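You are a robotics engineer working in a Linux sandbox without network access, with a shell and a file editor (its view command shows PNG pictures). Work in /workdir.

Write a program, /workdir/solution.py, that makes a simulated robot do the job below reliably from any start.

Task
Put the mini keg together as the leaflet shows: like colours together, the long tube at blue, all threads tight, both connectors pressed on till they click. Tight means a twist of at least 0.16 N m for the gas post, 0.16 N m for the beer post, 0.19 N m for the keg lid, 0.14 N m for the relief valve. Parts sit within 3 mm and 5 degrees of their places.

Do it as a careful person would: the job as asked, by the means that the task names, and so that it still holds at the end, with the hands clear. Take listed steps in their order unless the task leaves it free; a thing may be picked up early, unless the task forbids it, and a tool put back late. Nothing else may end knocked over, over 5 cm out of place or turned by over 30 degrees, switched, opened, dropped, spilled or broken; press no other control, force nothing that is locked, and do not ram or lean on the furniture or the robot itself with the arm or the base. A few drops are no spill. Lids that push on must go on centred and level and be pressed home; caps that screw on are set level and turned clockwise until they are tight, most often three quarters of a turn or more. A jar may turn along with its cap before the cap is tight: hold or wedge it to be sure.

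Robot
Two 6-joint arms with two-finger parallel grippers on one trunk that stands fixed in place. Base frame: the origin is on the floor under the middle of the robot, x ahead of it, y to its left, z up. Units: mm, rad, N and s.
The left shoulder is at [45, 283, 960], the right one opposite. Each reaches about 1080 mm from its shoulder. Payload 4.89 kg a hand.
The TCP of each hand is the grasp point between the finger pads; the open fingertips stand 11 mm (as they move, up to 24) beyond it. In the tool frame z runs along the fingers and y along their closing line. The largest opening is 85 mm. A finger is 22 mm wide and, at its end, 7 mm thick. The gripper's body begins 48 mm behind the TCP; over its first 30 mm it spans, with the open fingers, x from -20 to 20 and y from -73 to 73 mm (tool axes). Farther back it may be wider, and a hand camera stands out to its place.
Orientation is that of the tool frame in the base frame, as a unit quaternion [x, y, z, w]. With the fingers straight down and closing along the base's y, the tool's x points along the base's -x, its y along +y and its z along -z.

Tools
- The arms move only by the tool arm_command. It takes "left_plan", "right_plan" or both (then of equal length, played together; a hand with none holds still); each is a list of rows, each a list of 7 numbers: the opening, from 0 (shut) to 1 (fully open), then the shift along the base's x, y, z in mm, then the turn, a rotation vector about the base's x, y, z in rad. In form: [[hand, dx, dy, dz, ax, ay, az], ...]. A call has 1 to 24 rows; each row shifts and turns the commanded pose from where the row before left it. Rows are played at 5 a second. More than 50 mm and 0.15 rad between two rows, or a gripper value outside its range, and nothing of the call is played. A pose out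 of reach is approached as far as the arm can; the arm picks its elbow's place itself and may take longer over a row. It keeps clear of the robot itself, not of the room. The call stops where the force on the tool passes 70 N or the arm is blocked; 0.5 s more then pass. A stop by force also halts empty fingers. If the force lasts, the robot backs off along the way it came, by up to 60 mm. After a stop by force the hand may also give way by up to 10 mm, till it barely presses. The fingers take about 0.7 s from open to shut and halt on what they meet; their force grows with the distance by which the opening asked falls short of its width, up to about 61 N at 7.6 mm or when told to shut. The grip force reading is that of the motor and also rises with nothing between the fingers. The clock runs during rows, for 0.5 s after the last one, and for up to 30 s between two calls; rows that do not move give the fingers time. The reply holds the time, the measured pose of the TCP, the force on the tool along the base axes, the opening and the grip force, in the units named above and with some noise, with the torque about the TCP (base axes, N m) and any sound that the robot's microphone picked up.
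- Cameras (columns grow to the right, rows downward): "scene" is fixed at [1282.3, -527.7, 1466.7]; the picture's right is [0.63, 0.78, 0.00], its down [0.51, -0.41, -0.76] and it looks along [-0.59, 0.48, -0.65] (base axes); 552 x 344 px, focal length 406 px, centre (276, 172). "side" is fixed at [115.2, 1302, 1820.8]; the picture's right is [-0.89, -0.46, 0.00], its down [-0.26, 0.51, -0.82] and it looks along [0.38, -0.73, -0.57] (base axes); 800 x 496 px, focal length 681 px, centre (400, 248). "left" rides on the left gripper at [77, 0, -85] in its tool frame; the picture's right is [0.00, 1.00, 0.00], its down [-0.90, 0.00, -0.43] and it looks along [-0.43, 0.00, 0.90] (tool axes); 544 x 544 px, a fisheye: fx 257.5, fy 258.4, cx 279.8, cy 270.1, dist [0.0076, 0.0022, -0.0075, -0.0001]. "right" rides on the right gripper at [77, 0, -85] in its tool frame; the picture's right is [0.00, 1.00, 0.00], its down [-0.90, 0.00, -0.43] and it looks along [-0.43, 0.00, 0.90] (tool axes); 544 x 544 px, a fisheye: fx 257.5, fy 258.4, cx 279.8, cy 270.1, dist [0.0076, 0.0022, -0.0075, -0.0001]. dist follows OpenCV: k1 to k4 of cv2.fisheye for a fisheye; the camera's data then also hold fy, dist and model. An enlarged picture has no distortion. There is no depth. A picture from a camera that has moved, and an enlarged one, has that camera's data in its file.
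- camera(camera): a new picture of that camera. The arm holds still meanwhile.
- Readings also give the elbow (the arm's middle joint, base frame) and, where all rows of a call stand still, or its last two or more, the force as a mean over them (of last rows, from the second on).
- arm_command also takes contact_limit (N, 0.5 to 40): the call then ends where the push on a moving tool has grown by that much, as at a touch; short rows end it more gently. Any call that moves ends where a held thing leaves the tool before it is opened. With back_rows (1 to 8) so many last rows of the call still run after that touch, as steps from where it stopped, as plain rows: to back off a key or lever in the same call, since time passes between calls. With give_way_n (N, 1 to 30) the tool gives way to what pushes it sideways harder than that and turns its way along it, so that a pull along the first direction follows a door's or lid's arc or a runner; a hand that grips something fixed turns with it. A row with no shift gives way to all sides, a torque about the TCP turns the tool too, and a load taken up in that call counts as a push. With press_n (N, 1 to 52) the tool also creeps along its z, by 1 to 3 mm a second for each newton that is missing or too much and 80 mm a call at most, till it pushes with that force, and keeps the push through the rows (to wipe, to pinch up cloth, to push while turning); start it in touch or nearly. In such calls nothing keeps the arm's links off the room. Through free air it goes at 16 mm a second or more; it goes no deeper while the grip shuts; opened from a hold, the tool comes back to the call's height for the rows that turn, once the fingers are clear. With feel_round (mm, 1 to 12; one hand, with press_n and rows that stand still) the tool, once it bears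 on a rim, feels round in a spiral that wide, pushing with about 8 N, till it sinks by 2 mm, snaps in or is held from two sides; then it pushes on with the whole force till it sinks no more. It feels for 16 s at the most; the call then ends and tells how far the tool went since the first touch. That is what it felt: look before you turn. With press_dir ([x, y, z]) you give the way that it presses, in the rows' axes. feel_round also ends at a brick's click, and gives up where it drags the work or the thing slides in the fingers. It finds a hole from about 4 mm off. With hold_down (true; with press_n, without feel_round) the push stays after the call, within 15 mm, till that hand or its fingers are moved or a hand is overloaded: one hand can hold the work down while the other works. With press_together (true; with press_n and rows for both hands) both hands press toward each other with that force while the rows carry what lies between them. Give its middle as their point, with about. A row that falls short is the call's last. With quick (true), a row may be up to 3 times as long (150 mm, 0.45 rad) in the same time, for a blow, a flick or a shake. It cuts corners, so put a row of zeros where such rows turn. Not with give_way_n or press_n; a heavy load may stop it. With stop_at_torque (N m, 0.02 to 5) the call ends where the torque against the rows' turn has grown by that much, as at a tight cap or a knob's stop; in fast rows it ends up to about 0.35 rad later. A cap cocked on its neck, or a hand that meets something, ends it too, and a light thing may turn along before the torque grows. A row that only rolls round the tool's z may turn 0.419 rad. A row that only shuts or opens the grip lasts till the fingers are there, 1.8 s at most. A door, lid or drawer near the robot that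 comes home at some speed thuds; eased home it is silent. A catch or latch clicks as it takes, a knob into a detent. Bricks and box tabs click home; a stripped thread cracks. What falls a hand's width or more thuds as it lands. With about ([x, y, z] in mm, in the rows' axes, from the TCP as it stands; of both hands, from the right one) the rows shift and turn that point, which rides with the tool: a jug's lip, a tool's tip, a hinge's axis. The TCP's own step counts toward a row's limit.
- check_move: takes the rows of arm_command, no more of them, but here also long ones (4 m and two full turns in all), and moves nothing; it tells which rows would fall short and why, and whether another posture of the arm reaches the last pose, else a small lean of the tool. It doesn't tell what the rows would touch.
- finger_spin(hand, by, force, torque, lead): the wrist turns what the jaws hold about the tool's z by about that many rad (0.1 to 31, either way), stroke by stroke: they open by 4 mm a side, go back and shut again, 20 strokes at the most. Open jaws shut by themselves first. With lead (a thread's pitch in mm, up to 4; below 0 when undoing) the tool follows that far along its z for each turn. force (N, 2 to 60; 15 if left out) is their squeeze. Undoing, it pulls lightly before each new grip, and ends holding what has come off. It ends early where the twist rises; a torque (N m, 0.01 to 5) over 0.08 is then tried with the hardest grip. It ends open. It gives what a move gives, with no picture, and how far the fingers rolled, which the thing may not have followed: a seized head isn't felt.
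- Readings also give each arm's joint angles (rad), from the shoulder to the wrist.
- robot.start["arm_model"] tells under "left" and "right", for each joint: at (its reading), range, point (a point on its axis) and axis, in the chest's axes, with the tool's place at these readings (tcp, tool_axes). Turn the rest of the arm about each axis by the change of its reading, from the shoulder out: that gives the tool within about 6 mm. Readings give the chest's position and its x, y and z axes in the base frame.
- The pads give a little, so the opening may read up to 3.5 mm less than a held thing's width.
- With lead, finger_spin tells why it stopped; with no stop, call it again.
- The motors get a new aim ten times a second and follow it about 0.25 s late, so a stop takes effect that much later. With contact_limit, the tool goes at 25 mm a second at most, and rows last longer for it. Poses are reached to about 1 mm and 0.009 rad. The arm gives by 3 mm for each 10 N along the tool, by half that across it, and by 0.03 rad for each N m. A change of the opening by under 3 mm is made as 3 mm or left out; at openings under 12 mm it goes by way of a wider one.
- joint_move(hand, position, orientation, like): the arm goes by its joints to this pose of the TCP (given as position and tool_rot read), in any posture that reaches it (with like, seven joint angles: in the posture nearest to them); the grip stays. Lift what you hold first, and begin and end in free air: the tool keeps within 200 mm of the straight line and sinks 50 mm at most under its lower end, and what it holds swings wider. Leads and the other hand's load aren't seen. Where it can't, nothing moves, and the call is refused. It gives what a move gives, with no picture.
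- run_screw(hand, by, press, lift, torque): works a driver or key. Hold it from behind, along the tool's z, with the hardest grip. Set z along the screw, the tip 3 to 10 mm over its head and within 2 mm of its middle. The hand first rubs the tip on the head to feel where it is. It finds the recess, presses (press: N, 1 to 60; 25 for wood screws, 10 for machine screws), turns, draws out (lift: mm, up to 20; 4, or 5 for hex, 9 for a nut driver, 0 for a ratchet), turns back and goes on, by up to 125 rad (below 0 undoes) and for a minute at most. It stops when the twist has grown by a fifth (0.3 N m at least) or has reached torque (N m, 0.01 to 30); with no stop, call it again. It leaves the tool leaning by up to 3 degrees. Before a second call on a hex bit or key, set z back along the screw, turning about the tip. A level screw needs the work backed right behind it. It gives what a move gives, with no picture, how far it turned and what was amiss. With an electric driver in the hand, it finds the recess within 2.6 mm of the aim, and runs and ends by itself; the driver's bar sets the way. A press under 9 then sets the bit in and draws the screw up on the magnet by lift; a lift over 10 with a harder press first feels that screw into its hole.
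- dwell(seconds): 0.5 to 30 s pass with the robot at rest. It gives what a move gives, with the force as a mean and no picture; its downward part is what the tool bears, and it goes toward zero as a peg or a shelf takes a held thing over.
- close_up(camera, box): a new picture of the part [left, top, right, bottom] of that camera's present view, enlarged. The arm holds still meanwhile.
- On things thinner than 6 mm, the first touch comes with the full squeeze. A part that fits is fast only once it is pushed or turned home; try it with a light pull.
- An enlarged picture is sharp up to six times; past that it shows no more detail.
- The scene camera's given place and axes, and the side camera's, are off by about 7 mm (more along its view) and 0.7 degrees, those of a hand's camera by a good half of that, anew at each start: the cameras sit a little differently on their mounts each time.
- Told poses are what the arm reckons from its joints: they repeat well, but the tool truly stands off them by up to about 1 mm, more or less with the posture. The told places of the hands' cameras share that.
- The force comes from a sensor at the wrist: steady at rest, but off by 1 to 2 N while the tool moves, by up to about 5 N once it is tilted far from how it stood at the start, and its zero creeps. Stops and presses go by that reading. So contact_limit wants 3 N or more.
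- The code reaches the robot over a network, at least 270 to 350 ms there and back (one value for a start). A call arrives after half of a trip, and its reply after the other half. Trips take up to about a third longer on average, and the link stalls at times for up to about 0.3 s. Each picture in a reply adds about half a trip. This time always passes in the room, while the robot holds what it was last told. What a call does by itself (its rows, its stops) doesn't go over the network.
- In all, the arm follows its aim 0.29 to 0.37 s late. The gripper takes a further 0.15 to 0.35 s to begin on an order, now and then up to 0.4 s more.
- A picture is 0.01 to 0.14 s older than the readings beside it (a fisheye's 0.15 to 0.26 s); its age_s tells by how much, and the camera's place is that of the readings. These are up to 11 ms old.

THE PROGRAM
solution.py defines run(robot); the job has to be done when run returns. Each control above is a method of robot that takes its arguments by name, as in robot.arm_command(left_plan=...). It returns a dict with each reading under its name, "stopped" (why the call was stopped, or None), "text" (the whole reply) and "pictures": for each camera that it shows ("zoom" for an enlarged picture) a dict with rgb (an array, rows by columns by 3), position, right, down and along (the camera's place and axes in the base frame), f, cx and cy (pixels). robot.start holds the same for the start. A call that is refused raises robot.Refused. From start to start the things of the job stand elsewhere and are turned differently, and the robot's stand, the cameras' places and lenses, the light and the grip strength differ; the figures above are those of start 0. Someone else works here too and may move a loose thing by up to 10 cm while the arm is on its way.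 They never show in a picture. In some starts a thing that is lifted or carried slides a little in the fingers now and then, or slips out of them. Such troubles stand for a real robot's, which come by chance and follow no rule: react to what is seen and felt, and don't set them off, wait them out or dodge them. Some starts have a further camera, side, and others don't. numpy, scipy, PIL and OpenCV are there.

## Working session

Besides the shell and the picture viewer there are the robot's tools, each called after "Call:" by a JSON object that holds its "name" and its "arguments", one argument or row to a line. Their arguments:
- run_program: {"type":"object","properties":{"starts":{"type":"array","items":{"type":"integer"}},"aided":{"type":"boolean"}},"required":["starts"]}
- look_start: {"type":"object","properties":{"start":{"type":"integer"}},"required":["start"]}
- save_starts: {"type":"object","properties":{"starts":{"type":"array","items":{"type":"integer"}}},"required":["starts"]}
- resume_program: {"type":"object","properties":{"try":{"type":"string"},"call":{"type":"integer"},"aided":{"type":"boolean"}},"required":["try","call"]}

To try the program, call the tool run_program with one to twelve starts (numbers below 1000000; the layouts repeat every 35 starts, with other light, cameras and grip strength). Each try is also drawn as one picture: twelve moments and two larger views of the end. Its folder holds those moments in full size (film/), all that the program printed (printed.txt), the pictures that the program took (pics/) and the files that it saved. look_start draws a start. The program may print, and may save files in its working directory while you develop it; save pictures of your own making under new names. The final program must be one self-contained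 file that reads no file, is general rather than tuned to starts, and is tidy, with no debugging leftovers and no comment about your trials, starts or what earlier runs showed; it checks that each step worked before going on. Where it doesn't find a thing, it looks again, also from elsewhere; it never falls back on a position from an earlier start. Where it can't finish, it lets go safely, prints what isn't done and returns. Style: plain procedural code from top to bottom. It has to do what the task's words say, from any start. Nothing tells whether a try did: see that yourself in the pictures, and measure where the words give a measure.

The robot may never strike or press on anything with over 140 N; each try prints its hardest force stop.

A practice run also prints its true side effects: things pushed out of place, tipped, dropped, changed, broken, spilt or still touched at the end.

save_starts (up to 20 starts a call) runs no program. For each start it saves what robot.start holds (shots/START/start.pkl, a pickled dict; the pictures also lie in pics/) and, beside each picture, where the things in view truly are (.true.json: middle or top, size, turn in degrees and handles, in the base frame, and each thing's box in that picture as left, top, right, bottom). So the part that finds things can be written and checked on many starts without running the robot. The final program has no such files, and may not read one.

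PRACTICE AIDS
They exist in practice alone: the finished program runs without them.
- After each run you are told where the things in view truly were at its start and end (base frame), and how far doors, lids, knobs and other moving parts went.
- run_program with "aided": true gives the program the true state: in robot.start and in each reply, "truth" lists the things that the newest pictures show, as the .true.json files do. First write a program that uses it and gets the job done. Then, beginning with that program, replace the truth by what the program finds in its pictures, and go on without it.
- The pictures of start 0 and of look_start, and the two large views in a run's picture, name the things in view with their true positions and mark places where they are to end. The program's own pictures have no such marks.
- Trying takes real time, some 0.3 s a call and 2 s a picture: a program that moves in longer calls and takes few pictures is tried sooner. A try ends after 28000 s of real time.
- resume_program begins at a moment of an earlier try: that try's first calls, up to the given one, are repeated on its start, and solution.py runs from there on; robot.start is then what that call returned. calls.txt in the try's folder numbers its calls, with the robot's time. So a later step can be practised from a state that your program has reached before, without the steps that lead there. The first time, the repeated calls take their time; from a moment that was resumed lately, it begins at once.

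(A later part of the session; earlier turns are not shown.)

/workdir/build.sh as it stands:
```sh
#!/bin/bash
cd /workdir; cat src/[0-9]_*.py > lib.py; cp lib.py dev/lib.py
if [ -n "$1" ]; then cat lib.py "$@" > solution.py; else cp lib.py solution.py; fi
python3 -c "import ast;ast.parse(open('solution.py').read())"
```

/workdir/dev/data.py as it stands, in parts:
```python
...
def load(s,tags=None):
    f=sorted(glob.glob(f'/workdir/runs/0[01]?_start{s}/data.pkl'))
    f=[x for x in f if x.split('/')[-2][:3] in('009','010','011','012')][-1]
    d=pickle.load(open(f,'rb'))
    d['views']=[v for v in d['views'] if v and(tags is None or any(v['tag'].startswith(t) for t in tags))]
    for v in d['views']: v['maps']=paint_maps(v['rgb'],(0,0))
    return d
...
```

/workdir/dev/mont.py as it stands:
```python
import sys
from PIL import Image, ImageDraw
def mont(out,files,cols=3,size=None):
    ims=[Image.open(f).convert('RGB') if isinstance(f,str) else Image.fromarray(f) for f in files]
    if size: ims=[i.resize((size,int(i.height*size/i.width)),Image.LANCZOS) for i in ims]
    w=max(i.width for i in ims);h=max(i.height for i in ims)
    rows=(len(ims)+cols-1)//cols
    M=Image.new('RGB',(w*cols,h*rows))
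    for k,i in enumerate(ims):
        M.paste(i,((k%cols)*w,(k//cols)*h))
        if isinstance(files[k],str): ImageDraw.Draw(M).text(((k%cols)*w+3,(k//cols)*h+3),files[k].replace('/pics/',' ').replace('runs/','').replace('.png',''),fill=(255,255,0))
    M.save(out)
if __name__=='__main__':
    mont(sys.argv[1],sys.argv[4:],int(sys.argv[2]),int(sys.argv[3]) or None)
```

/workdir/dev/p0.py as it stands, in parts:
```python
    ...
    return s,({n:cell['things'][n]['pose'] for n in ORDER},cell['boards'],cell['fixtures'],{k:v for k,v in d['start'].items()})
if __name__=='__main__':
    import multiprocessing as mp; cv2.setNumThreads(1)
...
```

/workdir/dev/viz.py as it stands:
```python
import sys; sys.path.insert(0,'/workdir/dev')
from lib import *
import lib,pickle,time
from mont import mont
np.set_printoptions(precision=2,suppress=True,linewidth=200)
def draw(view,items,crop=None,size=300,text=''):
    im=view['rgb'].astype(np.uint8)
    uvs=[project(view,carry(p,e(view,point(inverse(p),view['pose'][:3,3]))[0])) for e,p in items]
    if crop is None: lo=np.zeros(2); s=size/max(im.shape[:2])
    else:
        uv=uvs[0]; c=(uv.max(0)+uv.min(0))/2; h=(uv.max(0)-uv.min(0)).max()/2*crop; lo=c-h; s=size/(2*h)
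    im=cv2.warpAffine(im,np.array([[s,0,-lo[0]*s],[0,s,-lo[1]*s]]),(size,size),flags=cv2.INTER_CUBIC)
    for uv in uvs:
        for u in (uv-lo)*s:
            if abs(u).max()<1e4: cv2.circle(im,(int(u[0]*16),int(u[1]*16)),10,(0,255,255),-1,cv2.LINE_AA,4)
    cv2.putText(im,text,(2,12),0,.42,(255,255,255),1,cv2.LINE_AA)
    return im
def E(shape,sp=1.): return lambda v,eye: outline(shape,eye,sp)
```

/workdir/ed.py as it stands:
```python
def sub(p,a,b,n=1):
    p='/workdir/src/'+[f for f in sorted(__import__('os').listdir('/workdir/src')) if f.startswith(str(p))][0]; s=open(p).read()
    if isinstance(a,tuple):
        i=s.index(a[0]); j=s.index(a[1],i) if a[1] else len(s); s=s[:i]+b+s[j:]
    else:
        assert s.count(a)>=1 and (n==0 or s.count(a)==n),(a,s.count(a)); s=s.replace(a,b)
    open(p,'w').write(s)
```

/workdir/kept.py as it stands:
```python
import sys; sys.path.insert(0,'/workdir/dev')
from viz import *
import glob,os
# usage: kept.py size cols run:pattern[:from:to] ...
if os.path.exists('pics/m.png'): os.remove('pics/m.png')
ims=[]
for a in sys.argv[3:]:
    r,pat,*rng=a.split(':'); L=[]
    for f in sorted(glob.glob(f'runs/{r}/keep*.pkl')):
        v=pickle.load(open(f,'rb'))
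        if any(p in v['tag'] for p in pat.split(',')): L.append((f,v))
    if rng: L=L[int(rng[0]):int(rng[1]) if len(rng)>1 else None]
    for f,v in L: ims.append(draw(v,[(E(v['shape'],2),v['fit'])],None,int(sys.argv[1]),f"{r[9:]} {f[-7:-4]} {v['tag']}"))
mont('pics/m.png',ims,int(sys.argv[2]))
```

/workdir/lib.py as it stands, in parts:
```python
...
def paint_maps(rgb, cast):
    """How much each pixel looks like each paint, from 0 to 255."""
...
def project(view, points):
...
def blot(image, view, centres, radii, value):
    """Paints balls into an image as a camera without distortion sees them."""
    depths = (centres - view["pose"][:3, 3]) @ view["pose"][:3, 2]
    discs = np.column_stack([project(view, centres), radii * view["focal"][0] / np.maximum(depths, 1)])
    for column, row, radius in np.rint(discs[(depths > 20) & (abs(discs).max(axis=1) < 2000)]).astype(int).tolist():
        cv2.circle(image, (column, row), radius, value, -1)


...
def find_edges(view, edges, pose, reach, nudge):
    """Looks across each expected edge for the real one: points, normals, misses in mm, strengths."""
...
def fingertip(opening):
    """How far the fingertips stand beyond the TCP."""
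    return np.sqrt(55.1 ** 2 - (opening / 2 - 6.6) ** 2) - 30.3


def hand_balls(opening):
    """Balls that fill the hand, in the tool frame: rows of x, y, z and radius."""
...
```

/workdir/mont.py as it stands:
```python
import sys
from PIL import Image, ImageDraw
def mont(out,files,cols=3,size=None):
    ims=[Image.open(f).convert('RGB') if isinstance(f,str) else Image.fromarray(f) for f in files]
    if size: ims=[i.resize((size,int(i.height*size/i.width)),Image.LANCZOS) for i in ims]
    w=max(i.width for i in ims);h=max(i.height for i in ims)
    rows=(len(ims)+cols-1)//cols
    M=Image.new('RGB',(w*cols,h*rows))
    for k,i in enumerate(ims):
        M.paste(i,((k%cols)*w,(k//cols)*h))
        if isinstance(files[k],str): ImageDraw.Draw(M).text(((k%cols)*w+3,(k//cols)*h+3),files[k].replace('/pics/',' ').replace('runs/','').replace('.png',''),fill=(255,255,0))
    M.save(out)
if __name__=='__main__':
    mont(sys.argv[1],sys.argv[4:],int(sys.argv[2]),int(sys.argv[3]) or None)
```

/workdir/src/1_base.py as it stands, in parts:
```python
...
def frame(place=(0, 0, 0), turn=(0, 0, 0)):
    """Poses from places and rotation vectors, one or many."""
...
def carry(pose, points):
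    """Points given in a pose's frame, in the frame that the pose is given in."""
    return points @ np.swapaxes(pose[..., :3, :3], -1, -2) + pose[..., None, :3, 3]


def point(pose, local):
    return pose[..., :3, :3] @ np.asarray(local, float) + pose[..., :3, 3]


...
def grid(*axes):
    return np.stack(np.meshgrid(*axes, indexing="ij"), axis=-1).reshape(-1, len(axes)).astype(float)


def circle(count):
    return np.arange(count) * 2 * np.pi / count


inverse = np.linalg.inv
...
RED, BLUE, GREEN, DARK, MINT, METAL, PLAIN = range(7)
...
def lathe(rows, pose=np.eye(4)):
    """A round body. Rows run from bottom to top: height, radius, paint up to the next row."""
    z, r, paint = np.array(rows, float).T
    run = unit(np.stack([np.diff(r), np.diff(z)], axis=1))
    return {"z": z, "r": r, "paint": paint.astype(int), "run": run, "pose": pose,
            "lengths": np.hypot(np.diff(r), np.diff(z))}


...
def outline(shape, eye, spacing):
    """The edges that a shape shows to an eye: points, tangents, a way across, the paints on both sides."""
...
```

```bash
cd /workdir && for s in 0 1 3 4 5 6 8 9 10 11; do echo -n "$s: "; grep "finge {" runs/023_start$s/calls.log | sed -E 's/.*lead: ([0-9.]+).*rolled: ([0-9.]+) . strokes: ([0-9]+)(.*about ([0-9.]+))?.*/\2,\3,\5/' | tr '\n' ' '; echo; done; sed -n 357,366p runs/023_start11/calls.log | cut -c1-200; python3 kept.py 330 4 "023_start11:on beer poppet,on beer post" "023_start11:seat:-14:-12"
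```

```text
0: 18.151,7, 18.623,10,0.56 18.151,7, 18.151,7, 
1: 18.326,7, 18.5,7, 18.5,7, 18.326,7, 
3: 18.675,7, 18.326,7, 18.151,7, 18.5,7, 
4: 18.326,7, 18.326,7, 18.326,7, 18.326,7, 
5: 18.326,7, 18.326,7, 18.326,7, 18.326,7, 
6: 15.376,7, 18.5,7, 18.151,7, 18.5,7, 
8: 18.5,7, 18.151,7, 18.151,7, 18.151,7, 
9: 18.326,7, 18.5,7, 18.5,7, 18.326,7, 
10: 18.326,7, 18.5,7, 18.5,7, 18.151,7, 
11: 18.5,7, 19.513,10,0.71 18.5,7, 18.5,7, 
357 818.5 arm_c r x17 o41.4 [ -9.2 10. -51.2] [-0.37 -0.04 -1.92] -> p[747.5 15.2 962.0] f[1.0 -0.5 -0.16] t[0.06 0.13 0.02] w41.2 j-0.10
358 close {camera: right box: [213 222 345 353]}
359 close {camera: right box: [87 149 307 369]}
360 821.1 arm_c r x2 o41.4 [-0.9 -0.6 -4.5] [0. 0. 0.] -> p[746.1 14.6 958.2] f[0.9 0.0 0.1] t[0.01 0.09 0.01] w41.2 j-0.10
361 824.4 arm_c {contact_limit: 6} r x12 o41.4 [ 0. 0. -44.1] [0. 0. 0.] -> p[746.4 14.5 913.4] f[0.4 0.0 -0.1] t[0.0 0.02 0.01] w41.2 j-0.10
362 920.4 finge {hand: right by: 25 lead: 1.5} -> p[745.7 15.3 910.0] f[0.9 -0.73 -0.19] t[0.01 0.06 0.01] w38.3 j0.60 heard: thud thud thud | fingers rolled: 19.513 | strokes: 10 | stopped: it turns 
363 camer {camera: scene}
364 924.5 arm_c r x14 o41.4 [0. 0. 0.] [ 0.01 -0. 1.6 ] -> p[745.6 14.9 910.1] f[0.49 -0.16 -0.27] t[0.01 0.08 0.02] w41.2 j-1.00
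365 926.7 arm_c r x3 o15.4 [0. 0. 0.] [0. 0. 0.] -> p[746.3 14.5 910.5] f[2.25 -0.27 0.3] t[0.04 -0.05 -0.04] w25.5 j-1.00
366 929.2 arm_c {press_n: 12 hold_down: True} r x8 o15.4 [0. 0. 0.] [0. 0. 0.] -> p[746.3 14.6 910.5] f[1.83 -1.73 11.16] t[0.0 0.11 -0.06] w25.5 j-1.00
```

View /workdir/pics/m.png

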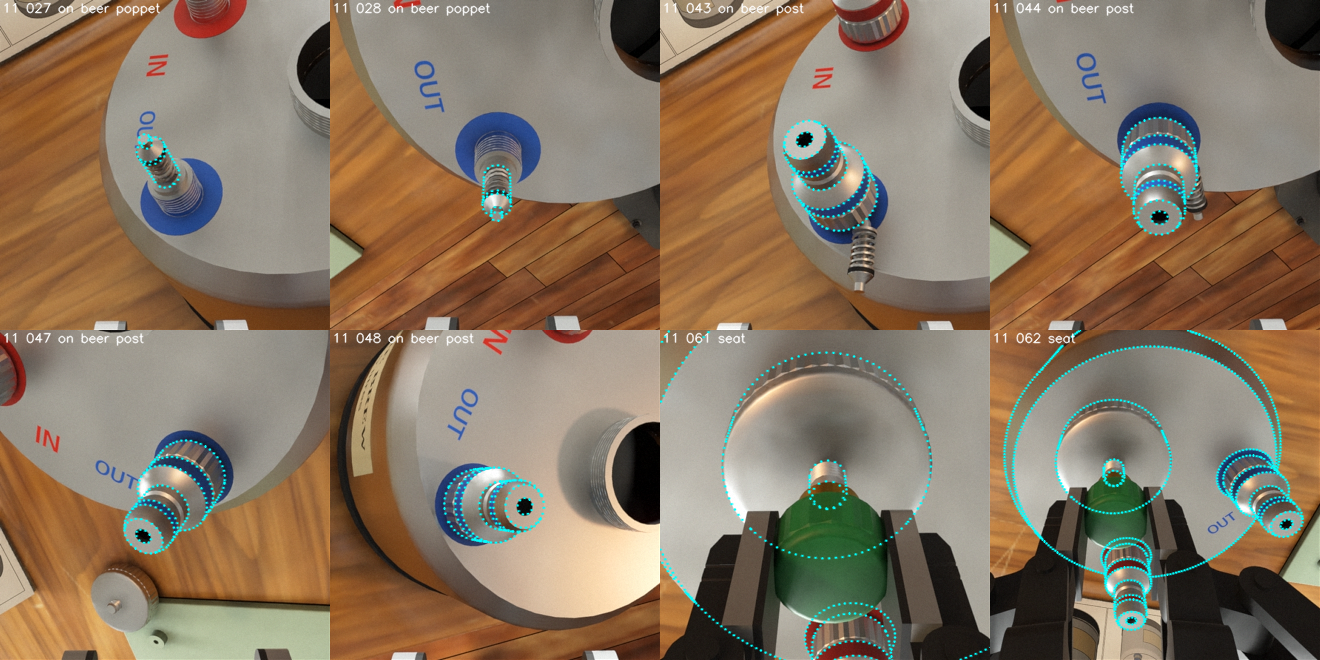

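```bash
cd /workdir && cat > kn.py <<'EOF'
import sys; sys.path.insert(0,'/workdir/dev')
from viz import *
import os
# usage: kn.py size cols run:n,n,n-m ... (keep numbers; prefix size with r for raw)
if os.path.exists('pics/m.png'): os.remove('pics/m.png')
ims=[]; raw=sys.argv[1][0]=='r'
for a in sys.argv[3:]:
    r,ns=a.split(':')
    for p in ns.split(','):
        lo,hi=(p.split('-')*2)[:2] if '-' not in p else p.split('-')
        for n in range(int(lo),int(hi)+1):
            v=pickle.load(open(f'runs/{r}/keep{n:03d}.pkl','rb'))
            ims.append(draw(v,[] if raw else [(E(v['shape'],2),v['fit'])],None,int(sys.argv[1].lstrip('r')),f"{r[9:]} {n} {v['tag']}"))
mont('pics/m.png',ims,int(sys.argv[2]))
EOF
python3 kn.py r300 4 023_start11:32,34,36,37,38,40,41,42; sed -n 276,292p runs/023_start11/calls.log | grep -v close | cut -c1-170;  sed -n 327,341p runs/023_start11/calls.log | grep -v close | cut -c1-170
```

```text
277 587.6 arm_c l x3 o18.4 [22.2 -2.7 0.3] [ 0.03 -0.01 -0. ] -> p[827.7 -14.9 971.5] f[-2.8 0.6 -4.5] t[-0.55 -0.21 0.26] w27.3 j1.67
278 589.8 arm_c {contact_limit: 5} l x6 o18.4 [ 0. 0. -18.] [0. 0. 0.] -> p[827.5 -14.7 953.7] f[-2.73 0.62 -4.41] t[-0.49 -0.21 0.25] w27.3 j1.67
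281 592.3 arm_c l x2 o18.4 [-0. 0.3 -4.4] [0. 0. 0.] -> p[827.9 -13.8 949.3] f[-3.0 0.7 -4.1] t[-0.48 -0.25 0.3] w27.3 j1.67
282 593.6 arm_c l x2 o18.4 [-0.4 -0.6 0. ] [0. 0. 0.] -> p[827.4 -14.8 949.4] f[-3.0 0.9 -4.6] t[-0.55 -0.24 0.3] w27.3 j1.67
283 599.3 arm_c {contact_limit: 4} l x24 o18.4 [ 0. 0. -28.2] [0. 0. 0.] -> p[827.9 -15.3 920.1] f[-2.9 0.7 -4.1] t[-0.5 -0.23 0.29] w27.3 j1.67
284 601.1 arm_c {contact_limit: 4} l x11 o18.4 [ 0. 0. -12.9] [0. 0. 0.] -> p[828.1 -15.0 918.9] f[-2.8 0.6 -2.8] t[-0.48 -0.22 0.28] w27.3 j1.67 stopped in row 5 (left h
285 608.5 arm_c {press_n: 5 press_dir: [0 0 -1] feel_round: 2.5} l x2 o18.4 [0. 0. 0.] [0. 0. 0.] -> p[827.6 -14.2 911.4] f[-3.23 1.01 0.09] t[-0.44 -0.28 0.3] w26.7 j1.6
286 610.4 arm_c l x3 o37.4 [0. 0. 0.] [0. 0. 0.] -> p[827.6 -14.2 911.4] f[-3.08 0.64 -3.12] t[-0.44 -0.27 0.32] w37.7 j1.63
287 612.3 arm_c l x5 o37.4 [ 3.4 31.4 32. ] [0. 0. 0.] -> p[830.8 17.4 943.1] f[-2.6 0.2 -4.0] t[-0.49 -0.2 0.24] w37.7 j1.58
288 615.9 arm_c l x13 o37.4 [-47.9 -38.9 55.9] [ 0.81 -0.76 -0.26] -> p[782.9 -21.4 999.8] f[-0.87 -0.53 0.1] t[0.12 -0.18 -0.01] w37.7 j1.39
290 620.1 arm_c l x14 o37.4 [ 52.5 61.7 -21.5] [-0.74 0.95 0.79] -> p[836.2 40.2 978.0] f[-2.68 0.73 -3.12] t[-0.41 -0.23 0.25] w37.7 j2.07
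292 camer {camera: scene}
327 753.5 arm_c r x7 o37.3 [ 37.1 -110.3 -139.7] [-0.51 -0.01 -0.28] -> p[855.4 -190.8 862.9] f[1.06 -0.86 -0.46] t[0.06 0.08 0.02] w38.0 j-2.32
329 757.1 arm_c r x11 o37.3 [-31.1 13.6 -10.8] [ 0.15 -0.47 -1.01] -> p[823.8 -177.8 852.6] f[0.84 -0.12 -0.24] t[0.0 0.1 0.0] w38.0 j-1.23
331 761.0 arm_c r x3 o37.4 [0. 0. 0.] [0. 0. 0.] -> p[823.9 -177.8 852.6] f[0.96 -0.06 -0.4] t[-0.02 0.08 -0.01] w38.0 j-1.23
332 766.2 arm_c r x21 o37.4 [ 47.4 -31.8 -33.4] [ 0.93 -0.09 -1.87] -> p[871.8 -209.2 818.8] f[0.94 -0.07 -0.48] t[0.01 0.06 0.0] w38.0 j0.78
334 769.4 arm_c {contact_limit: 8} r x9 o37.4 [ -0.5 -0.4 -40.1] [ 0. -0. 0.] -> p[871.3 -208.8 778.6] f[0.8 -0.3 0.1] t[0.02 0.1 0.06] w38.0 j0.78
335 770.7 arm_c r x2 o37.4 [-0.1 -0.9 -4.5] [0. 0. 0.] -> p[870.7 -210.0 773.6] f[1.1 0.3 -0.1] t[-0.05 0.11 0.0] w38.0 j0.78
336 772.0 arm_c r x2 o37.4 [0.5 0.3 0.5] [0. 0. 0.] -> p[871.2 -209.1 774.8] f[0.7 -0.1 -0.2] t[0.0 0.04 0.03] w38.0 j0.78
337 774.8 arm_c r x3 o18.4 [0. 0. 0.] [0. 0. 0.] -> p[871.2 -209.3 776.7] f[0.51 -0.38 2.25] t[-0.01 0.13 0.03] w26.1 j0.78
338 777.2 arm_c r x8 o18.4 [ 0. 0. 50.] [0. 0. 0.] -> p[871.1 -209.3 824.0] f[0.71 0.11 -0.91] t[-0.03 0.07 0.0] w26.1 j0.78
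340 783.7 arm_c r x24 o18.4 [-229.5 65.7 99. ] [-1.62 -0.16 1.71] -> p[641.2 -144.3 923.8] f[1.1 0.9 -0.8] t[-0.11 0.06 -0.15] w26.1 j-1.38
341 788.5 arm_c r x19 o18.4 [ 74.8 144.1 36.1] [-1.16 0.05 0.58] -> p[716.8 -0.7 959.8] f[1.9 2.14 -0.28] t[-0.11 0.12 -0.26] w26.1 j-2.71
```

View /workdir/pics/m.png

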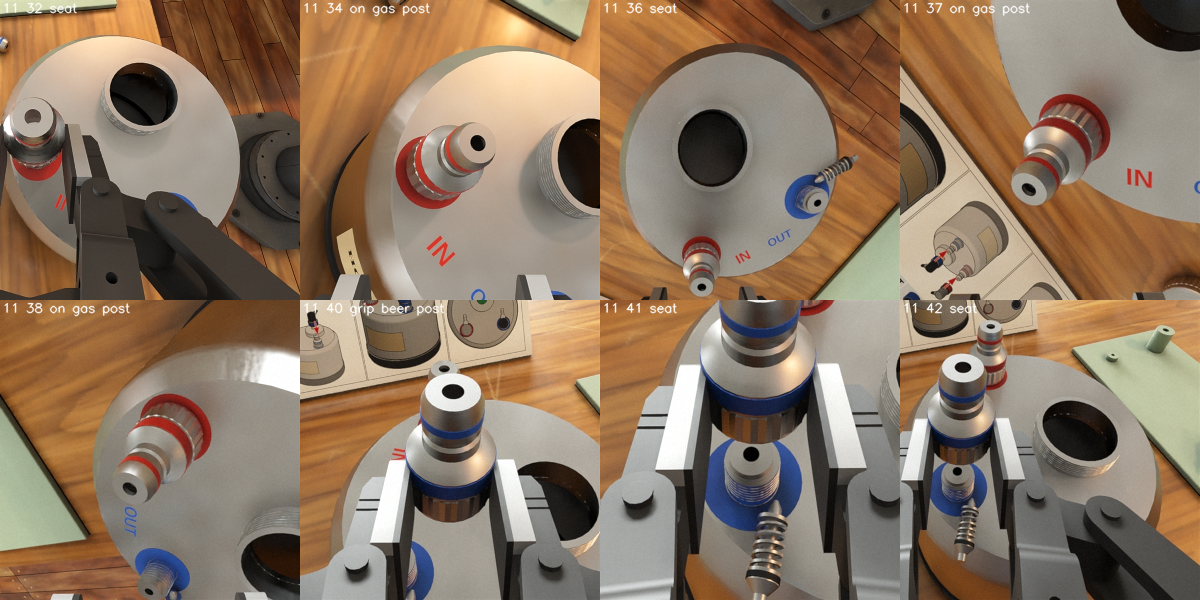

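```bash
cd /workdir && cat dev/viz.py && cat > dev/hb.py <<'EOF'
import sys; sys.path.insert(0,'/workdir/dev')
from viz import *
import os
ims=[]
for a in sys.argv[1:]:
    r,n=a.split(':'); v=pickle.load(open(f'runs/{r}/keep{int(n):03d}.pkl','rb'))
    im=v['rgb'].copy(); m=np.zeros(im.shape[:2],np.uint8); b=hand_balls(v['opening']); b=b[b[:,2]>-90]; T=v['tool']
    blot(m,v,carry(T,b[:,:3]),b[:,3],1); cv2.drawContours(im,cv2.findContours(m,cv2.RETR_LIST,cv2.CHAIN_APPROX_NONE)[0],-1,(255,0,0),1)
    half,tip=v['opening']/2,fingertip(v['opening'])
    for y in range(10,75,10):
        for z in range(30,100,10):
            p=project(v,point(T,(13.5,y,tip-z))).astype(int); cv2.circle(im,tuple(int(x) for x in p),2,(0,255,255),-1)
            if y in(70,10) or z==30: cv2.putText(im,f'{y},{z}',(int(p[0])+3,int(p[1])),0,.35,(255,255,0))
    print(v['opening'],im.shape); ims.append(cv2.resize(im,(660,660)))
mont('pics/m.png',ims,2)
EOF
rm -f pics/m.png; python3 dev/hb.py 023_start11:32 023_start11:42
```

```text
import sys; sys.path.insert(0,'/workdir/dev')
from lib import *
import lib,pickle,time
from mont import mont
np.set_printoptions(precision=2,suppress=True,linewidth=200)
def draw(view,items,crop=None,size=300,text=''):
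    im=view['rgb'].astype(np.uint8)
    uvs=[project(view,carry(p,e(view,point(inverse(p),view['pose'][:3,3]))[0])) for e,p in items]
    if crop is None: lo=np.zeros(2); s=size/max(im.shape[:2])
    else:
        uv=uvs[0]; c=(uv.max(0)+uv.min(0))/2; h=(uv.max(0)-uv.min(0)).max()/2*crop; lo=c-h; s=size/(2*h)
    im=cv2.warpAffine(im,np.array([[s,0,-lo[0]*s],[0,s,-lo[1]*s]]),(size,size),flags=cv2.INTER_CUBIC)
    for uv in uvs:
        for u in (uv-lo)*s:
            if abs(u).max()<1e4: cv2.circle(im,(int(u[0]*16),int(u[1]*16)),10,(0,255,255),-1,cv2.LINE_AA,4)
    cv2.putText(im,text,(2,12),0,.42,(255,255,255),1,cv2.LINE_AA)
    return im
def E(shape,sp=1.): return lambda v,eye: outline(shape,eye,sp)
27.3 (544, 544, 3)
26.1 (544, 544, 3)
```

View /workdir/pics/m.png

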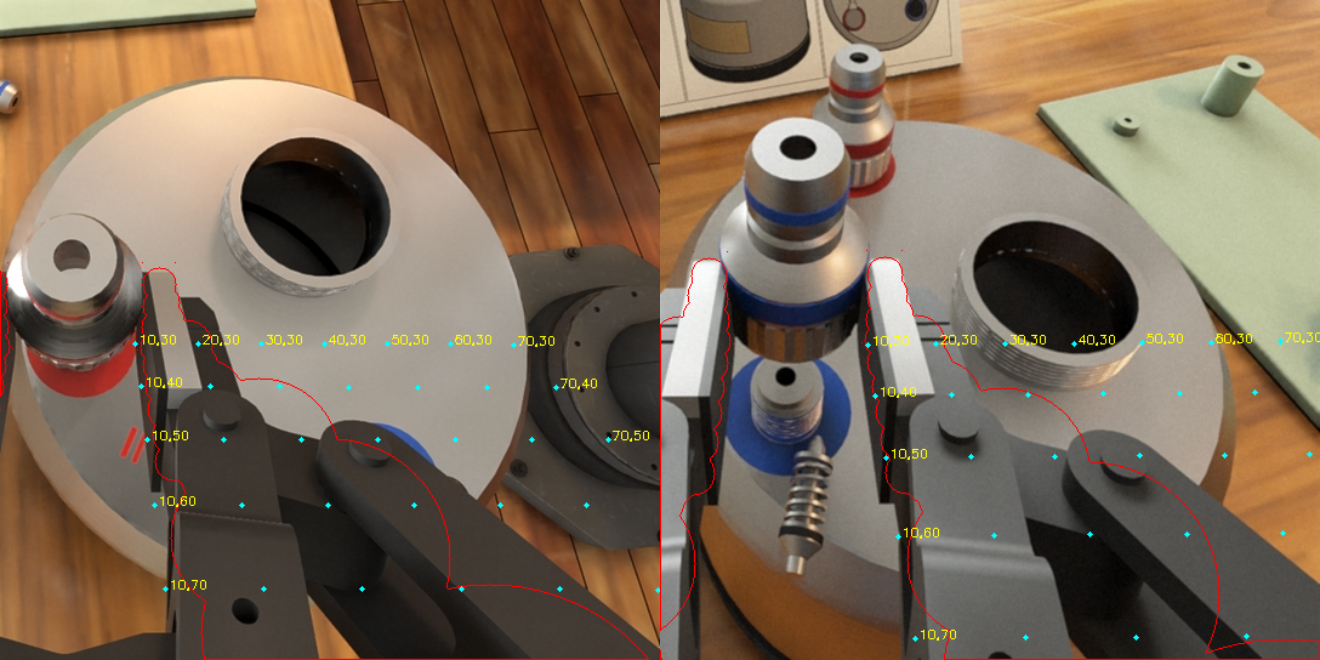

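```bash
cd /workdir && python3 - <<'EOF'
from ed import sub
sub(3,('                             grid((-8, 8), [half + 12], [tip - 48], [11]),','    body = [(0, 0, -115'),'''                             grid((-12, 0, 12), [half + 7], tip - np.array([50, 62]), [9]),
                             grid((-3, 3), [half + 17], [tip - 55], [9]),
                             grid((-3, 3), [half / 2 + 26], [tip - 82], [19]),
                             [(0, 18, -70, 24)]]
                            + [np.linspace((x, half + 27, tip - 57, 11), (x, half / 8 + 57, tip - 98, 11), 5)
                               for x in (-12, 0, 12)])
''')
EOF
./build.sh exp/common.py; rm -f pics/m.png; python3 dev/hb.py 023_start11:32 023_start11:62; cp pics/m.png pics/m2.png; python3 kept.py 330 4 "023_start2:grip gas poppet,on gas poppet:1:3" "023_start2:seat:-2" "023_start7:grip beer poppet:1:4" "023_start7:seat:-2:-1"; grep -h -B6 -A1 "lowered .* poppet" runs/023_start*/log.txt | grep -E "plan|lowered|on seat" | cut -c1-90 | tr -s ' ' | head -5;  for s in 0 1 2 3 4 5 6 8 9 10 11; do grep -E "in hand.*poppet|lowered.*poppet|setting|NOT SE" runs/023_start$s/log.txt | grep -B3 -A1 "lowered.*poppet" | grep -v "^--" | awk -v s=$s '/in hand/{h=h" "$(NF-1)} /setting/{t=$3} /lowered/{print s,int(t),h,$0; h=""} /NOT/{print}' | tr -s ' '; done
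```

```text
27.3 (544, 544, 3)
24.9 (544, 544, 3)
 lowered gas poppet False 12.7 [-0.11 -0.2 12.49] 0.2
 on seat gas poppet 0.34 [-0.2 -0.44 -0.05] 0.37 [-0.51 0.64 11.46] 0.6 -19.8
 lowered beer poppet False 10.7 [-0.38 0.22 11.48] 0.3
 on seat beer poppet 0.34 [-0.54 -0.09 -0.54] 0.36 [ 0.35 -0.25 11.43] 2.5 -70.4
 lowered gas poppet True 8.7 [ 0.28 0.05 11.58] 0.2
0 76 3.63 -0.53 lowered gas poppet False 12.7 [-0.11 -0.2 12.49] 0.2
0 52 1.1 2.16 -0.44 lowered beer poppet False 10.7 [-0.38 0.22 11.48] 0.3
1 16 -0.89 -0.75 lowered gas poppet True 8.7 [ 0.28 0.05 11.58] 0.2
1 68 1.89 0.55 lowered beer poppet False 12.7 [-0.14 0.1 12.63] 0.4
2 75 -0.4 0.67 lowered gas poppet False 12.7 [-0.14 -0.09 13.45] 0.3
 NOT SEATED
3 2 -0. 0.04 lowered gas poppet False 8.7 [-0.38 0.07 11.06] 0.2
3 53 2.02 1.91 -0.03 lowered beer poppet False 10.7 [ 0.37 0.21 11.44] 0.2
4 76 3.68 0.45 lowered gas poppet False 12.7 [-0.03 0.11 12.5 ] 0.3
4 76 1. -0.69 lowered beer poppet False 12.7 [ 0.27 -0.49 13.27] 0.1
5 77 2.61 -0.84 lowered gas poppet True 9.7 [ 0.14 0.42 11.56] 0.2
5 2 -0. -1.47 lowered beer poppet True 8.7 [-0.02 -0.09 11.7 ] 0.2
6 1 -0. -0. lowered gas poppet True 8.7 [-0.41 0.23 11.72] 0.2
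6 2 0. -0.24 lowered beer poppet True 8.7 [-0.3 0.12 11.64] 0.3
8 76 3.73 0.75 lowered gas poppet True 12.7 [-0.27 -0.75 17.08] 0.2
8 76 lowered gas poppet False 12.7 [ 1.63 -0.05 12.28] 0.2
8 40 21.83 0.48 lowered beer poppet True 8.7 [ 0.23 -0.68 12.64] 0.3
 NOT SEATED
8 76 4.08 0.34 lowered beer poppet False 12.7 [ 0.18 0.02 13.51] 0.3
9 53 1.6 -0.05 lowered gas poppet True 9.7 [ 0.39 0.28 12.81] 0.4
9 53 -0.49 1.63 0.27 lowered beer poppet True 8.7 [-0.42 -0.23 11.82] 0.4
10 16 -1.24 -0.15 lowered gas poppet True 8.7 [-0.25 0.21 11.52] 0.2
10 52 2.53 -0.29 lowered beer poppet True 9.2 [-0.17 0.26 12.15] 0.3
11 78 1.55 1.07 lowered gas poppet False 12.7 [-0.34 0.19 13.25] 0.3
11 75 1.28 4.19 -2.84 lowered beer poppet False 12.7 [-0.05 0.26 13.38] 0.1
```

View /workdir/pics/m.png

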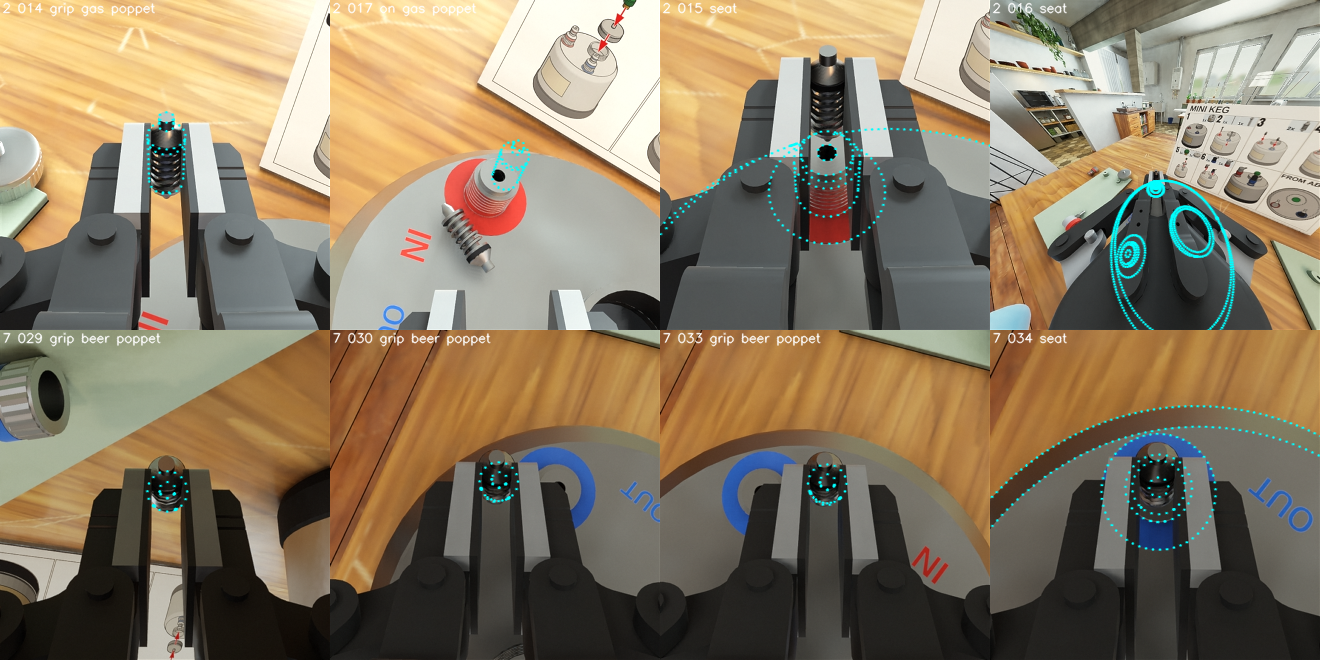

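```bash
cd /workdir
f(){ sed -E 's/np.float64//g; s/ +/ /g' | cut -c1-130; }; for s in 1 7; do echo == $s; sed -n '/DONE short/,/DONE long/p' runs/023_start$s/log.txt | grep -vE "inspect|TRUE|DONE|still" | f; done; echo == 9; sed -n '/DONE gas poppet/,/False$/p' runs/023_start9/log.txt | f; echo == 8; grep -B5 -A3 "TAKE FAILED" runs/023_start8/log.txt | f
```

```text
== 1
long tube 109 231.0
 plan right 62 7.7 0.6 True
 gripped long tube 7.6 [4.3, 0.6, 0.5] [-0.28 0.16 0.46]
 in hand long tube 0.51 0.51 [ 0.02 -0.66 0.27] [ 0.19 -0.18 0.36]
 setting 1.5 62.038421473044444
 in hand long tube 0.44 0.44 [ 1.47 -1.13 2.79] [0.18 1.65 0.35]
 keg 0.37 [-0.5 1.63 0.01]
 lowered long tube True -94.5 [ 0.18 0.89 14.09] 0.3
 lowered long tube True -94.5 [ 1.32 -0.21 14.17] 0.3
 lowered long tube True -94.5 [ 0.82 1.39 14.07] 0.3
 lowered long tube True -94.5 [-0.28 0.59 14.17] 0.3
 lowered long tube True -94.5 [-1.62 -0.21 14.09] 0.3
 lowered long tube True -94.5 [-0.48 -1.71 14.27] 0.3
 lowered long tube True -94.5 [ 1.42 -1.61 14.07] 0.3
 SET FAILED
 setting 1.4 60.38841794753265
 in hand long tube 0.46 0.46 [ 1.18 -0.22 1.87] [0.03 0.86 0.05]
 keg 0.34 [ 0.11 -0.43 -0. ]
 lowered long tube True -94.5 [ 0.22 -0.18 14.16] 0.4
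 lowered long tube True -94.5 [ 1.48 0.24 14.4 ] 0.2
 lowered long tube True -94.5 [ 1.02 0.82 14.16] 0.4
 lowered long tube False -94.5 [ -0.34 0.14 -94.97] 0.5
 on seat long tube 0.33 [-0.43 -0.11 1.08] 0.37 [ 0.02 1.89 -123.86] 1.0 29.7
== 7
long tube 146 305.9
 plan right 62 7.7 0.6 True
 gripped long tube 7.8 [-3.5, 0.6, -0.4] [ 0.2 -0.13 0.33]
 in hand long tube 0.43 0.43 [-0.84 0.11 -0.61] [-0.05 -1.05 -0.09]
 setting 1.4 63.23592889415916
 in hand long tube 0.37 0.37 [-0.79 -1.68 -0.7 ] [ 0.34 -0.04 0.67]
 keg 0.23 [-0.59 0.81 -0.01]
 lowered long tube False -95.5 [-0.01 0.35 -0.62] 0.3
 lowered long tube False -95.5 [ 0.99 -0.28 -0.54] 0.2
 lowered long tube False -95.5 [ 0.48 0.76 -0.57] 0.5
 lowered long tube False -95.5 [-0.62 1.43 -0.55] 0.6
 lowered long tube False -95.5 [-1.45 -0.89 -0.63] 0.3
 lowered long tube False -95.5 [-0.25 -0.79 -0.83] 0.3
 lowered long tube False -95.5 [ 0.53 -1.17 -0.93] 0.6
 SET FAILED
 setting 1.4 63.2804679487921
 in hand long tube 0.34 0.34 [0.87 0.01 1.84] [0. 0.97 0.01]
 keg 0.23 [ 0.05 -0.01 -0.01]
 lowered long tube False -95.5 [-0.25 0.38 -0.52] 0.2
 lowered long tube False -95.5 [ 1.8 0.98 -0.64] 0.2
 lowered long tube False -95.5 [ 1.4 1.28 -0.74] 0.2
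 lowered long tube False -95.5 [-0.75 1.73 -0.63] 0.2
 lowered long tube False -95.5 [-1.6 -0.54 -0.69] 0.3
 lowered long tube False -95.5 [-0.71 -0.94 -0.75] 0.2
 lowered long tube False -95.5 [ 0.86 -1.18 -0.85] 0.2
 SET FAILED
long tube 243 487.5
 plan right 62 7.7 0.6 True
 gripped long tube 7.8 [-0.7, 1.0, 0.0] [-0.07 -0.31 -0.04]
 in hand long tube 0.49 0.49 [-0.12 -1. 0.09] [ 0.21 -0.79 0.38]
 setting 1.5 62.38707308917045
 in hand long tube 0.44 0.44 [-0.19 0.25 0.44] [-0.04 0.06 -0.08]
 keg 0.24 [-0.11 -0.31 -0.02]
 lowered long tube False -94.5 [ -0.19 -0.45 -95.95] 0.2
 on seat long tube 0.37 [ 0.46 -0.59 0.07] 0.37 [ 1.16 0.33 -123.79] 0.5 -40.2
== 9
DONE gas poppet
beer poppet 188 395.1
 inspect beer poppet [(0.26), (0.02)] 0.4 [ 895.53 -326.68 753.7 ] -0.1
 plan right 80 9.4 1.0 True
 still there beer poppet 0.14 0.19 [-0.9 -0.5 -0.82]
 TAKE FAILED
beer poppet 196 413.1
 inspect beer poppet [(0.24), (0.02), (0.0)] 0.35 [ 895.71 -326.29 754.09] 0.4
 plan right 70 9.4 1.7 True
 still there beer poppet 0.13 0.14 [-0.37 -0.89 -0.89]
 TAKE FAILED
beer poppet 203 427.9
 inspect beer poppet [(0.25), (0.02), (0.0)] 0.39 [ 895.61 -326.47 753.81] 0.0
 plan right 80 9.4 1.0 True
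 still there beer poppet 0.15 0.2 [-0.5 -0.57 -0.64]
 TAKE FAILED
beer poppet 210 442.8
 inspect beer poppet [(0.25), (0.02), (0.01)] 0.38 [ 895.57 -326.24 754.07] 0.3
 plan right 90 9.4 0.6 False
== 8
gas connector 639 1600.0
 inspect gas connector [(0.29)] 0.32 [683.95 365.12 758.49] -1.0
 plan left 70 31 0.6 True
 still there gas connector 0.29 0.82 [ 0.01 0.59 -0.39]
 gripped gas connector 31.0 [2.4, 0.8, -1.6] [-0.27 0.15 0.43]
 TAKE FAILED
 DROPPED
gas connector 650 1624.4
 inspect gas connector [(0.28)] 0.33 [683.9 377.43 759.11] -0.6
```

```bash
cd /workdir && sed -n 166,178p runs/023_start7/calls.log | grep -v close | cut -c1-250; ls runs/023_start9/pics | grep -E "^(19[0-9]|20[0-9])" | grep png; sed -n 645,651p runs/023_start8/calls.log | cut -c1-220
```

```text
168 357.6 arm_c r x2 o0.0 [-0.8 0.8 -3.7] [0. 0. 0.] -> p[739.5 64.5 1030.0] f[-1.6 2.9 -0.4] t[-0.28 -0.06 -0.24] w7.8 j2.56
169 360.7 arm_c {contact_limit: 4} r x10 o0.0 [ 0. 0. -11.3] [0. 0. 0.] -> p[738.8 65.1 1019.1] f[-1.0 3.7 0.2] t[-0.28 -0.15 -0.3] w7.8 j2.56
170 362.7 arm_c {contact_limit: 8} r x24 o0.0 [ 0.2 0.2 -72. ] [0. 0. 0.] -> p[738.9 64.5 1012.0] f[-1.1 3.5 1.8] t[-0.28 -0.11 -0.28] w7.8 j2.56 stopped in row 6 (right hand): the force on the tool changed by as much as was asked; the commanded pose
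171 363.9 arm_c r x1 o0.0 [0. 0. 3.] [0. 0. 0.] -> p[738.7 64.3 1014.8] f[-1.7 2.9 -0.3] t[-0.3 -0.07 -0.27] w7.8 j2.56
172 365.3 arm_c r x2 o0.0 [2.1 0.2 0.3] [0. 0. 0.] -> p[740.9 65.1 1015.1] f[-1.8 3.2 0.1] t[-0.36 -0.05 -0.32] w7.8 j2.56
173 366.7 arm_c r x2 o0.0 [-0.1 -0.6 -0. ] [0. 0. 0.] -> p[740.7 64.0 1014.7] f[-1.5 3.2 0.1] t[-0.35 -0.02 -0.26] w7.8 j2.56
174 368.6 arm_c {contact_limit: 4} r x4 o0.0 [0. 0. 4.] [0. 0. 0.] -> p[740.9 64.2 1019.0] f[-2.0 3.3 -0.6] t[-0.28 -0.1 -0.34] w7.8 j2.56
175 370.5 arm_c {contact_limit: 8} r x24 o0.0 [ 0.1 0.1 -71.9] [0. 0. 0.] -> p[740.1 64.0 1012.1] f[-1.9 3.7 1.8] t[-0.28 -0.12 -0.35] w7.8 j2.56 stopped in row 6 (right hand): the force on the tool changed by as much as was asked; the commanded pose
176 371.7 arm_c r x1 o0.0 [0. 0. 3.] [0. 0. 0.] -> p[741.5 63.4 1014.7] f[-2.1 3.1 0.1] t[-0.33 -0.07 -0.34] w7.8 j2.56
177 373.1 arm_c r x2 o0.0 [-1.7 1.8 0.4] [0. 0. 0.] -> p[739.6 66.1 1015.0] f[-2.2 2.8 0.0] t[-0.31 -0.09 -0.33] w7.8 j2.56
178 374.5 arm_c r x2 o0.0 [ 0. -0.7 0.1] [0. 0. 0.] -> p[739.5 65.0 1014.6] f[-1.7 3.3 0.0] t[-0.34 -0.04 -0.3] w7.8 j2.56
190_zoom.png
192_zoom.png
195_zoom.png
202_zoom.png
205_zoom.png
209_zoom.png
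645 1615.6 arm_c l x11 o41.0 [-52.8 -26.8 -37.4] [ 0.7 -0.77 0.19] -> p[684.5 330.4 809.7] f[2.57 0.84 -1.3] t[0.09 0.26 0.2] w40.7 j1.37
646 close {camera: left box: [220 186 354 320]}
647 1618.8 arm_c {contact_limit: 8} l x9 o41.0 [ 3.5 29.7 -27.5] [-0. -0. 0.] -> p[688.3 360.7 781.3] f[2.4 1.0 -0.9] t[-0.03 0.19 0.18] w40.7 j1.30
648 1620.2 arm_c l x2 o41.0 [ 0.1 2.7 -2.1] [0. 0. 0.] -> p[688.1 363.5 779.5] f[2.2 0.6 -1.6] t[0.09 0.19 0.15] w40.7 j1.30
649 1622.7 arm_c l x3 o22.0 [0. 0. 0.] [0. 0. 0.] -> p[688.1 363.5 779.5] f[2.28 0.71 -1.68] t[0.07 0.2 0.15] w31.0 j1.30
650 1624.4 arm_c l x8 o22.0 [ 0. 0. 50.] [0. 0. 0.] -> p[687.6 363.4 816.9] f[1.6 0.6 -1.5] t[0.09 0.15 0.09] w21.6 j1.29 stopped in row 5 (left hand): the held thing left the tool; the commanded pose is now the measured
651 1627.5 arm_c l x11 o22.0 [-27.9 107. 152.7] [-1.03 -0.12 0.65] -> p[659.9 471.0 970.4] f[0.43 -0.01 -0.37] t[-0.09 0.1 -0.04] w21.6 j1.32
```

```bash
cd /workdir && python3 kn.py 330 3 023_start7:10,11,13; cp pics/m.png pics/a.png; rm pics/m.png; python3 mont.py pics/b.png 3 330 runs/023_start9/pics/{195,202,205}_zoom.png; python3 -c "
import cv2,numpy as np
cv2.imwrite('pics/m.png',np.vstack([cv2.imread('pics/a.png'),cv2.imread('pics/b.png')]))"
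```

```text
(no output)
```

View /workdir/pics/m.png

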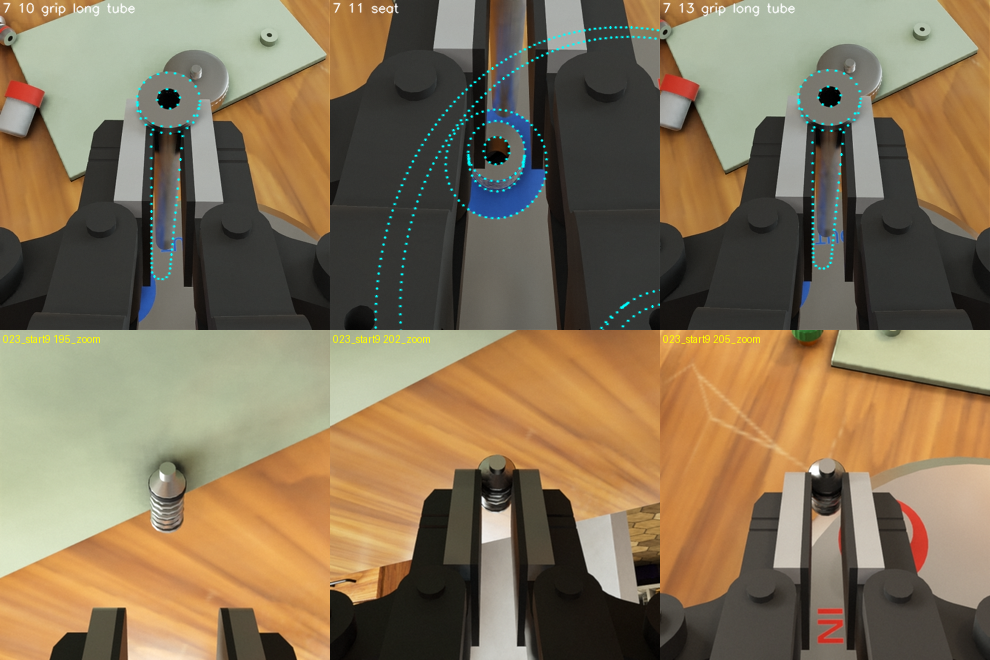

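```bash
cd /workdir; cat > dev/g1.py <<'EOF'
import sys; sys.path.insert(0,'/workdir/dev')
from viz import *
import glob
def load(pat,runs='023'):
    for f in sorted(glob.glob(f'/workdir/runs/{runs}_start*/keep*.pkl')):
        v=pickle.load(open(f,'rb'))
        if v['tag'].startswith('grip') and pat in v['tag']:
            v['maps']=paint_maps(v['rgb'],v['cast']); v['id']=f.split('start')[1].replace('/keep',':')[:-4]; yield v
def evidence(v,pose,cols,reach=1.0):
    p,n,miss,st=find_edges(v,lambda *_:cols,pose,reach,0)
    return float(np.sum(st*np.exp(-.5*(miss/.35)**2))/(len(st)+3))
if __name__=='__main__':
  ims=[]
  for v in load('long tube'):
    g=v['fit']; shape=v['shape']; top=shape[0]['z'].max(); piv=point(g,(0,0,top-3))
    ds=np.arange(-25,25.1,.5); S=[]
    longer=[lathe([(-14,3.85,METAL),(-3,3.85,METAL)])]; shaft=[lathe([(2,3.85,METAL),(14,3.85,METAL)])]; end=[lathe([(0,0,METAL),(0,2.7,METAL),(2,3.85,METAL),(30,3.85,METAL)])]
    for d in ds:
        q=frame(piv,(0,d/top,0))@frame(-piv)@g; eye=point(inverse(q),v['pose'][:3,3]); r=[]
        for sh,sel in((end,lambda c:c[0][:,2]<2.01),(shaft,lambda c:abs(c[1][:,2])>.9),(longer,lambda c:abs(c[1][:,2])>.9)):
            c=outline(sh,eye,.6); k=sel(c); r.append(evidence(v,q,[x[k] for x in c]))
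        S.append(r)
    S=np.array(S); tot=S[:,0]+.5*(S[:,1]-S[:,2]); b=tot.argmax(); far=abs(ds-ds[b])>2.5
    print(v['id'],'best',ds[b],S[b],round(tot[b],2),'second',ds[far][tot[far].argmax()],round(tot[far].max(),2),'| end only',ds[S[:,0].argmax()])
    q=frame(piv,(0,ds[b]/top,0))@frame(-piv)@g
    ims.append(draw(v,[(E([lathe([(0,2.7,METAL),(2,3.85,METAL),(9,3.85,METAL)])],3),q)],3.5,165,v['id']))
  mont('/workdir/pics/m.png',ims,8)
EOF
export OMP_NUM_THREADS=1 OPENBLAS_NUM_THREADS=1; rm -f pics/m.png; python3 dev/g1.py
```

```text
0:009 best -2.5 [0.46 0.41 0.19] 0.56 second 0.5 0.23 | end only -2.5
0:010 best 0.0 [0.39 0.29 0.22] 0.43 second 3.0 0.17 | end only 0.0
1:007 best -3.0 [0.39 0.34 0.12] 0.5 second 0.0 0.43 | end only 0.0
1:008 best 7.5 [0.13 0.24 0.09] 0.21 second 0.0 0.18 | end only -22.0
1:011 best 0.0 [0.18 0.25 0.06] 0.27 second 6.0 0.19 | end only 0.0
10:009 best 0.0 [0.39 0.25 0.14] 0.45 second -3.5 0.3 | end only 0.0
10:010 best 0.0 [0.36 0.31 0.07] 0.49 second 15.0 0.14 | end only 0.0
11:009 best 0.0 [0.39 0.14 0.2 ] 0.36 second -10.0 0.17 | end only 0.0
11:010 best 0.0 [0.4  0.41 0.21] 0.5 second 3.5 0.13 | end only 0.0
2:007 best -3.0 [0.32 0.18 0.03] 0.39 second 0.0 0.3 | end only 0.0
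2:008 best 0.0 [0.37 0.36 0.06] 0.52 second -22.5 0.14 | end only 0.0
3:007 best -4.0 [0.3  0.09 0.04] 0.32 second -12.0 0.28 | end only -4.0
3:008 best 0.0 [0.27 0.32 0.05] 0.41 second -12.0 0.16 | end only 0.0
4:007 best 0.0 [0.41 0.36 0.23] 0.48 second -3.0 0.41 | end only 0.0
4:008 best 0.0 [0.35 0.37 0.33] 0.37 second -12.5 0.22 | end only 0.0
5:007 best -2.5 [0.28 0.27 0.08] 0.38 second -15.5 0.17 | end only -3.0
5:008 best 0.0 [0.38 0.41 0.07] 0.55 second 11.0 0.19 | end only 0.0
6:009 best 0.0 [0.42 0.4  0.23] 0.5 second -3.5 0.31 | end only 0.0
6:010 best 0.0 [0.3  0.36 0.21] 0.38 second -25.0 0.2 | end only 0.0
7:009 best 0.0 [0.43 0.31 0.16] 0.5 second -3.0 0.31 | end only 0.0
7:010 best 11.0 [0.14 0.2  0.12] 0.19 second 15.5 0.16 | end only 11.0
7:013 best 10.0 [0.2  0.23 0.24] 0.2 second 16.5 0.16 | end only 10.0
7:016 best 0.0 [0.34 0.33 0.11] 0.45 second -3.0 0.27 | end only 0.0
7:017 best 0.0 [0.37 0.32 0.06] 0.5 second 8.5 0.11 | end only 0.0
8:009 best 0.0 [0.42 0.29 0.27] 0.43 second -3.0 0.32 | end only 0.0
8:010 best 0.0 [0.39 0.34 0.08] 0.53 second 4.0 0.17 | end only 0.0
9:009 best -2.5 [0.45 0.42 0.22] 0.55 second 0.5 0.2 | end only -2.5
9:010 best 0.0 [0.41 0.38 0.15] 0.52 second 3.0 0.15 | end only 0.0
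```

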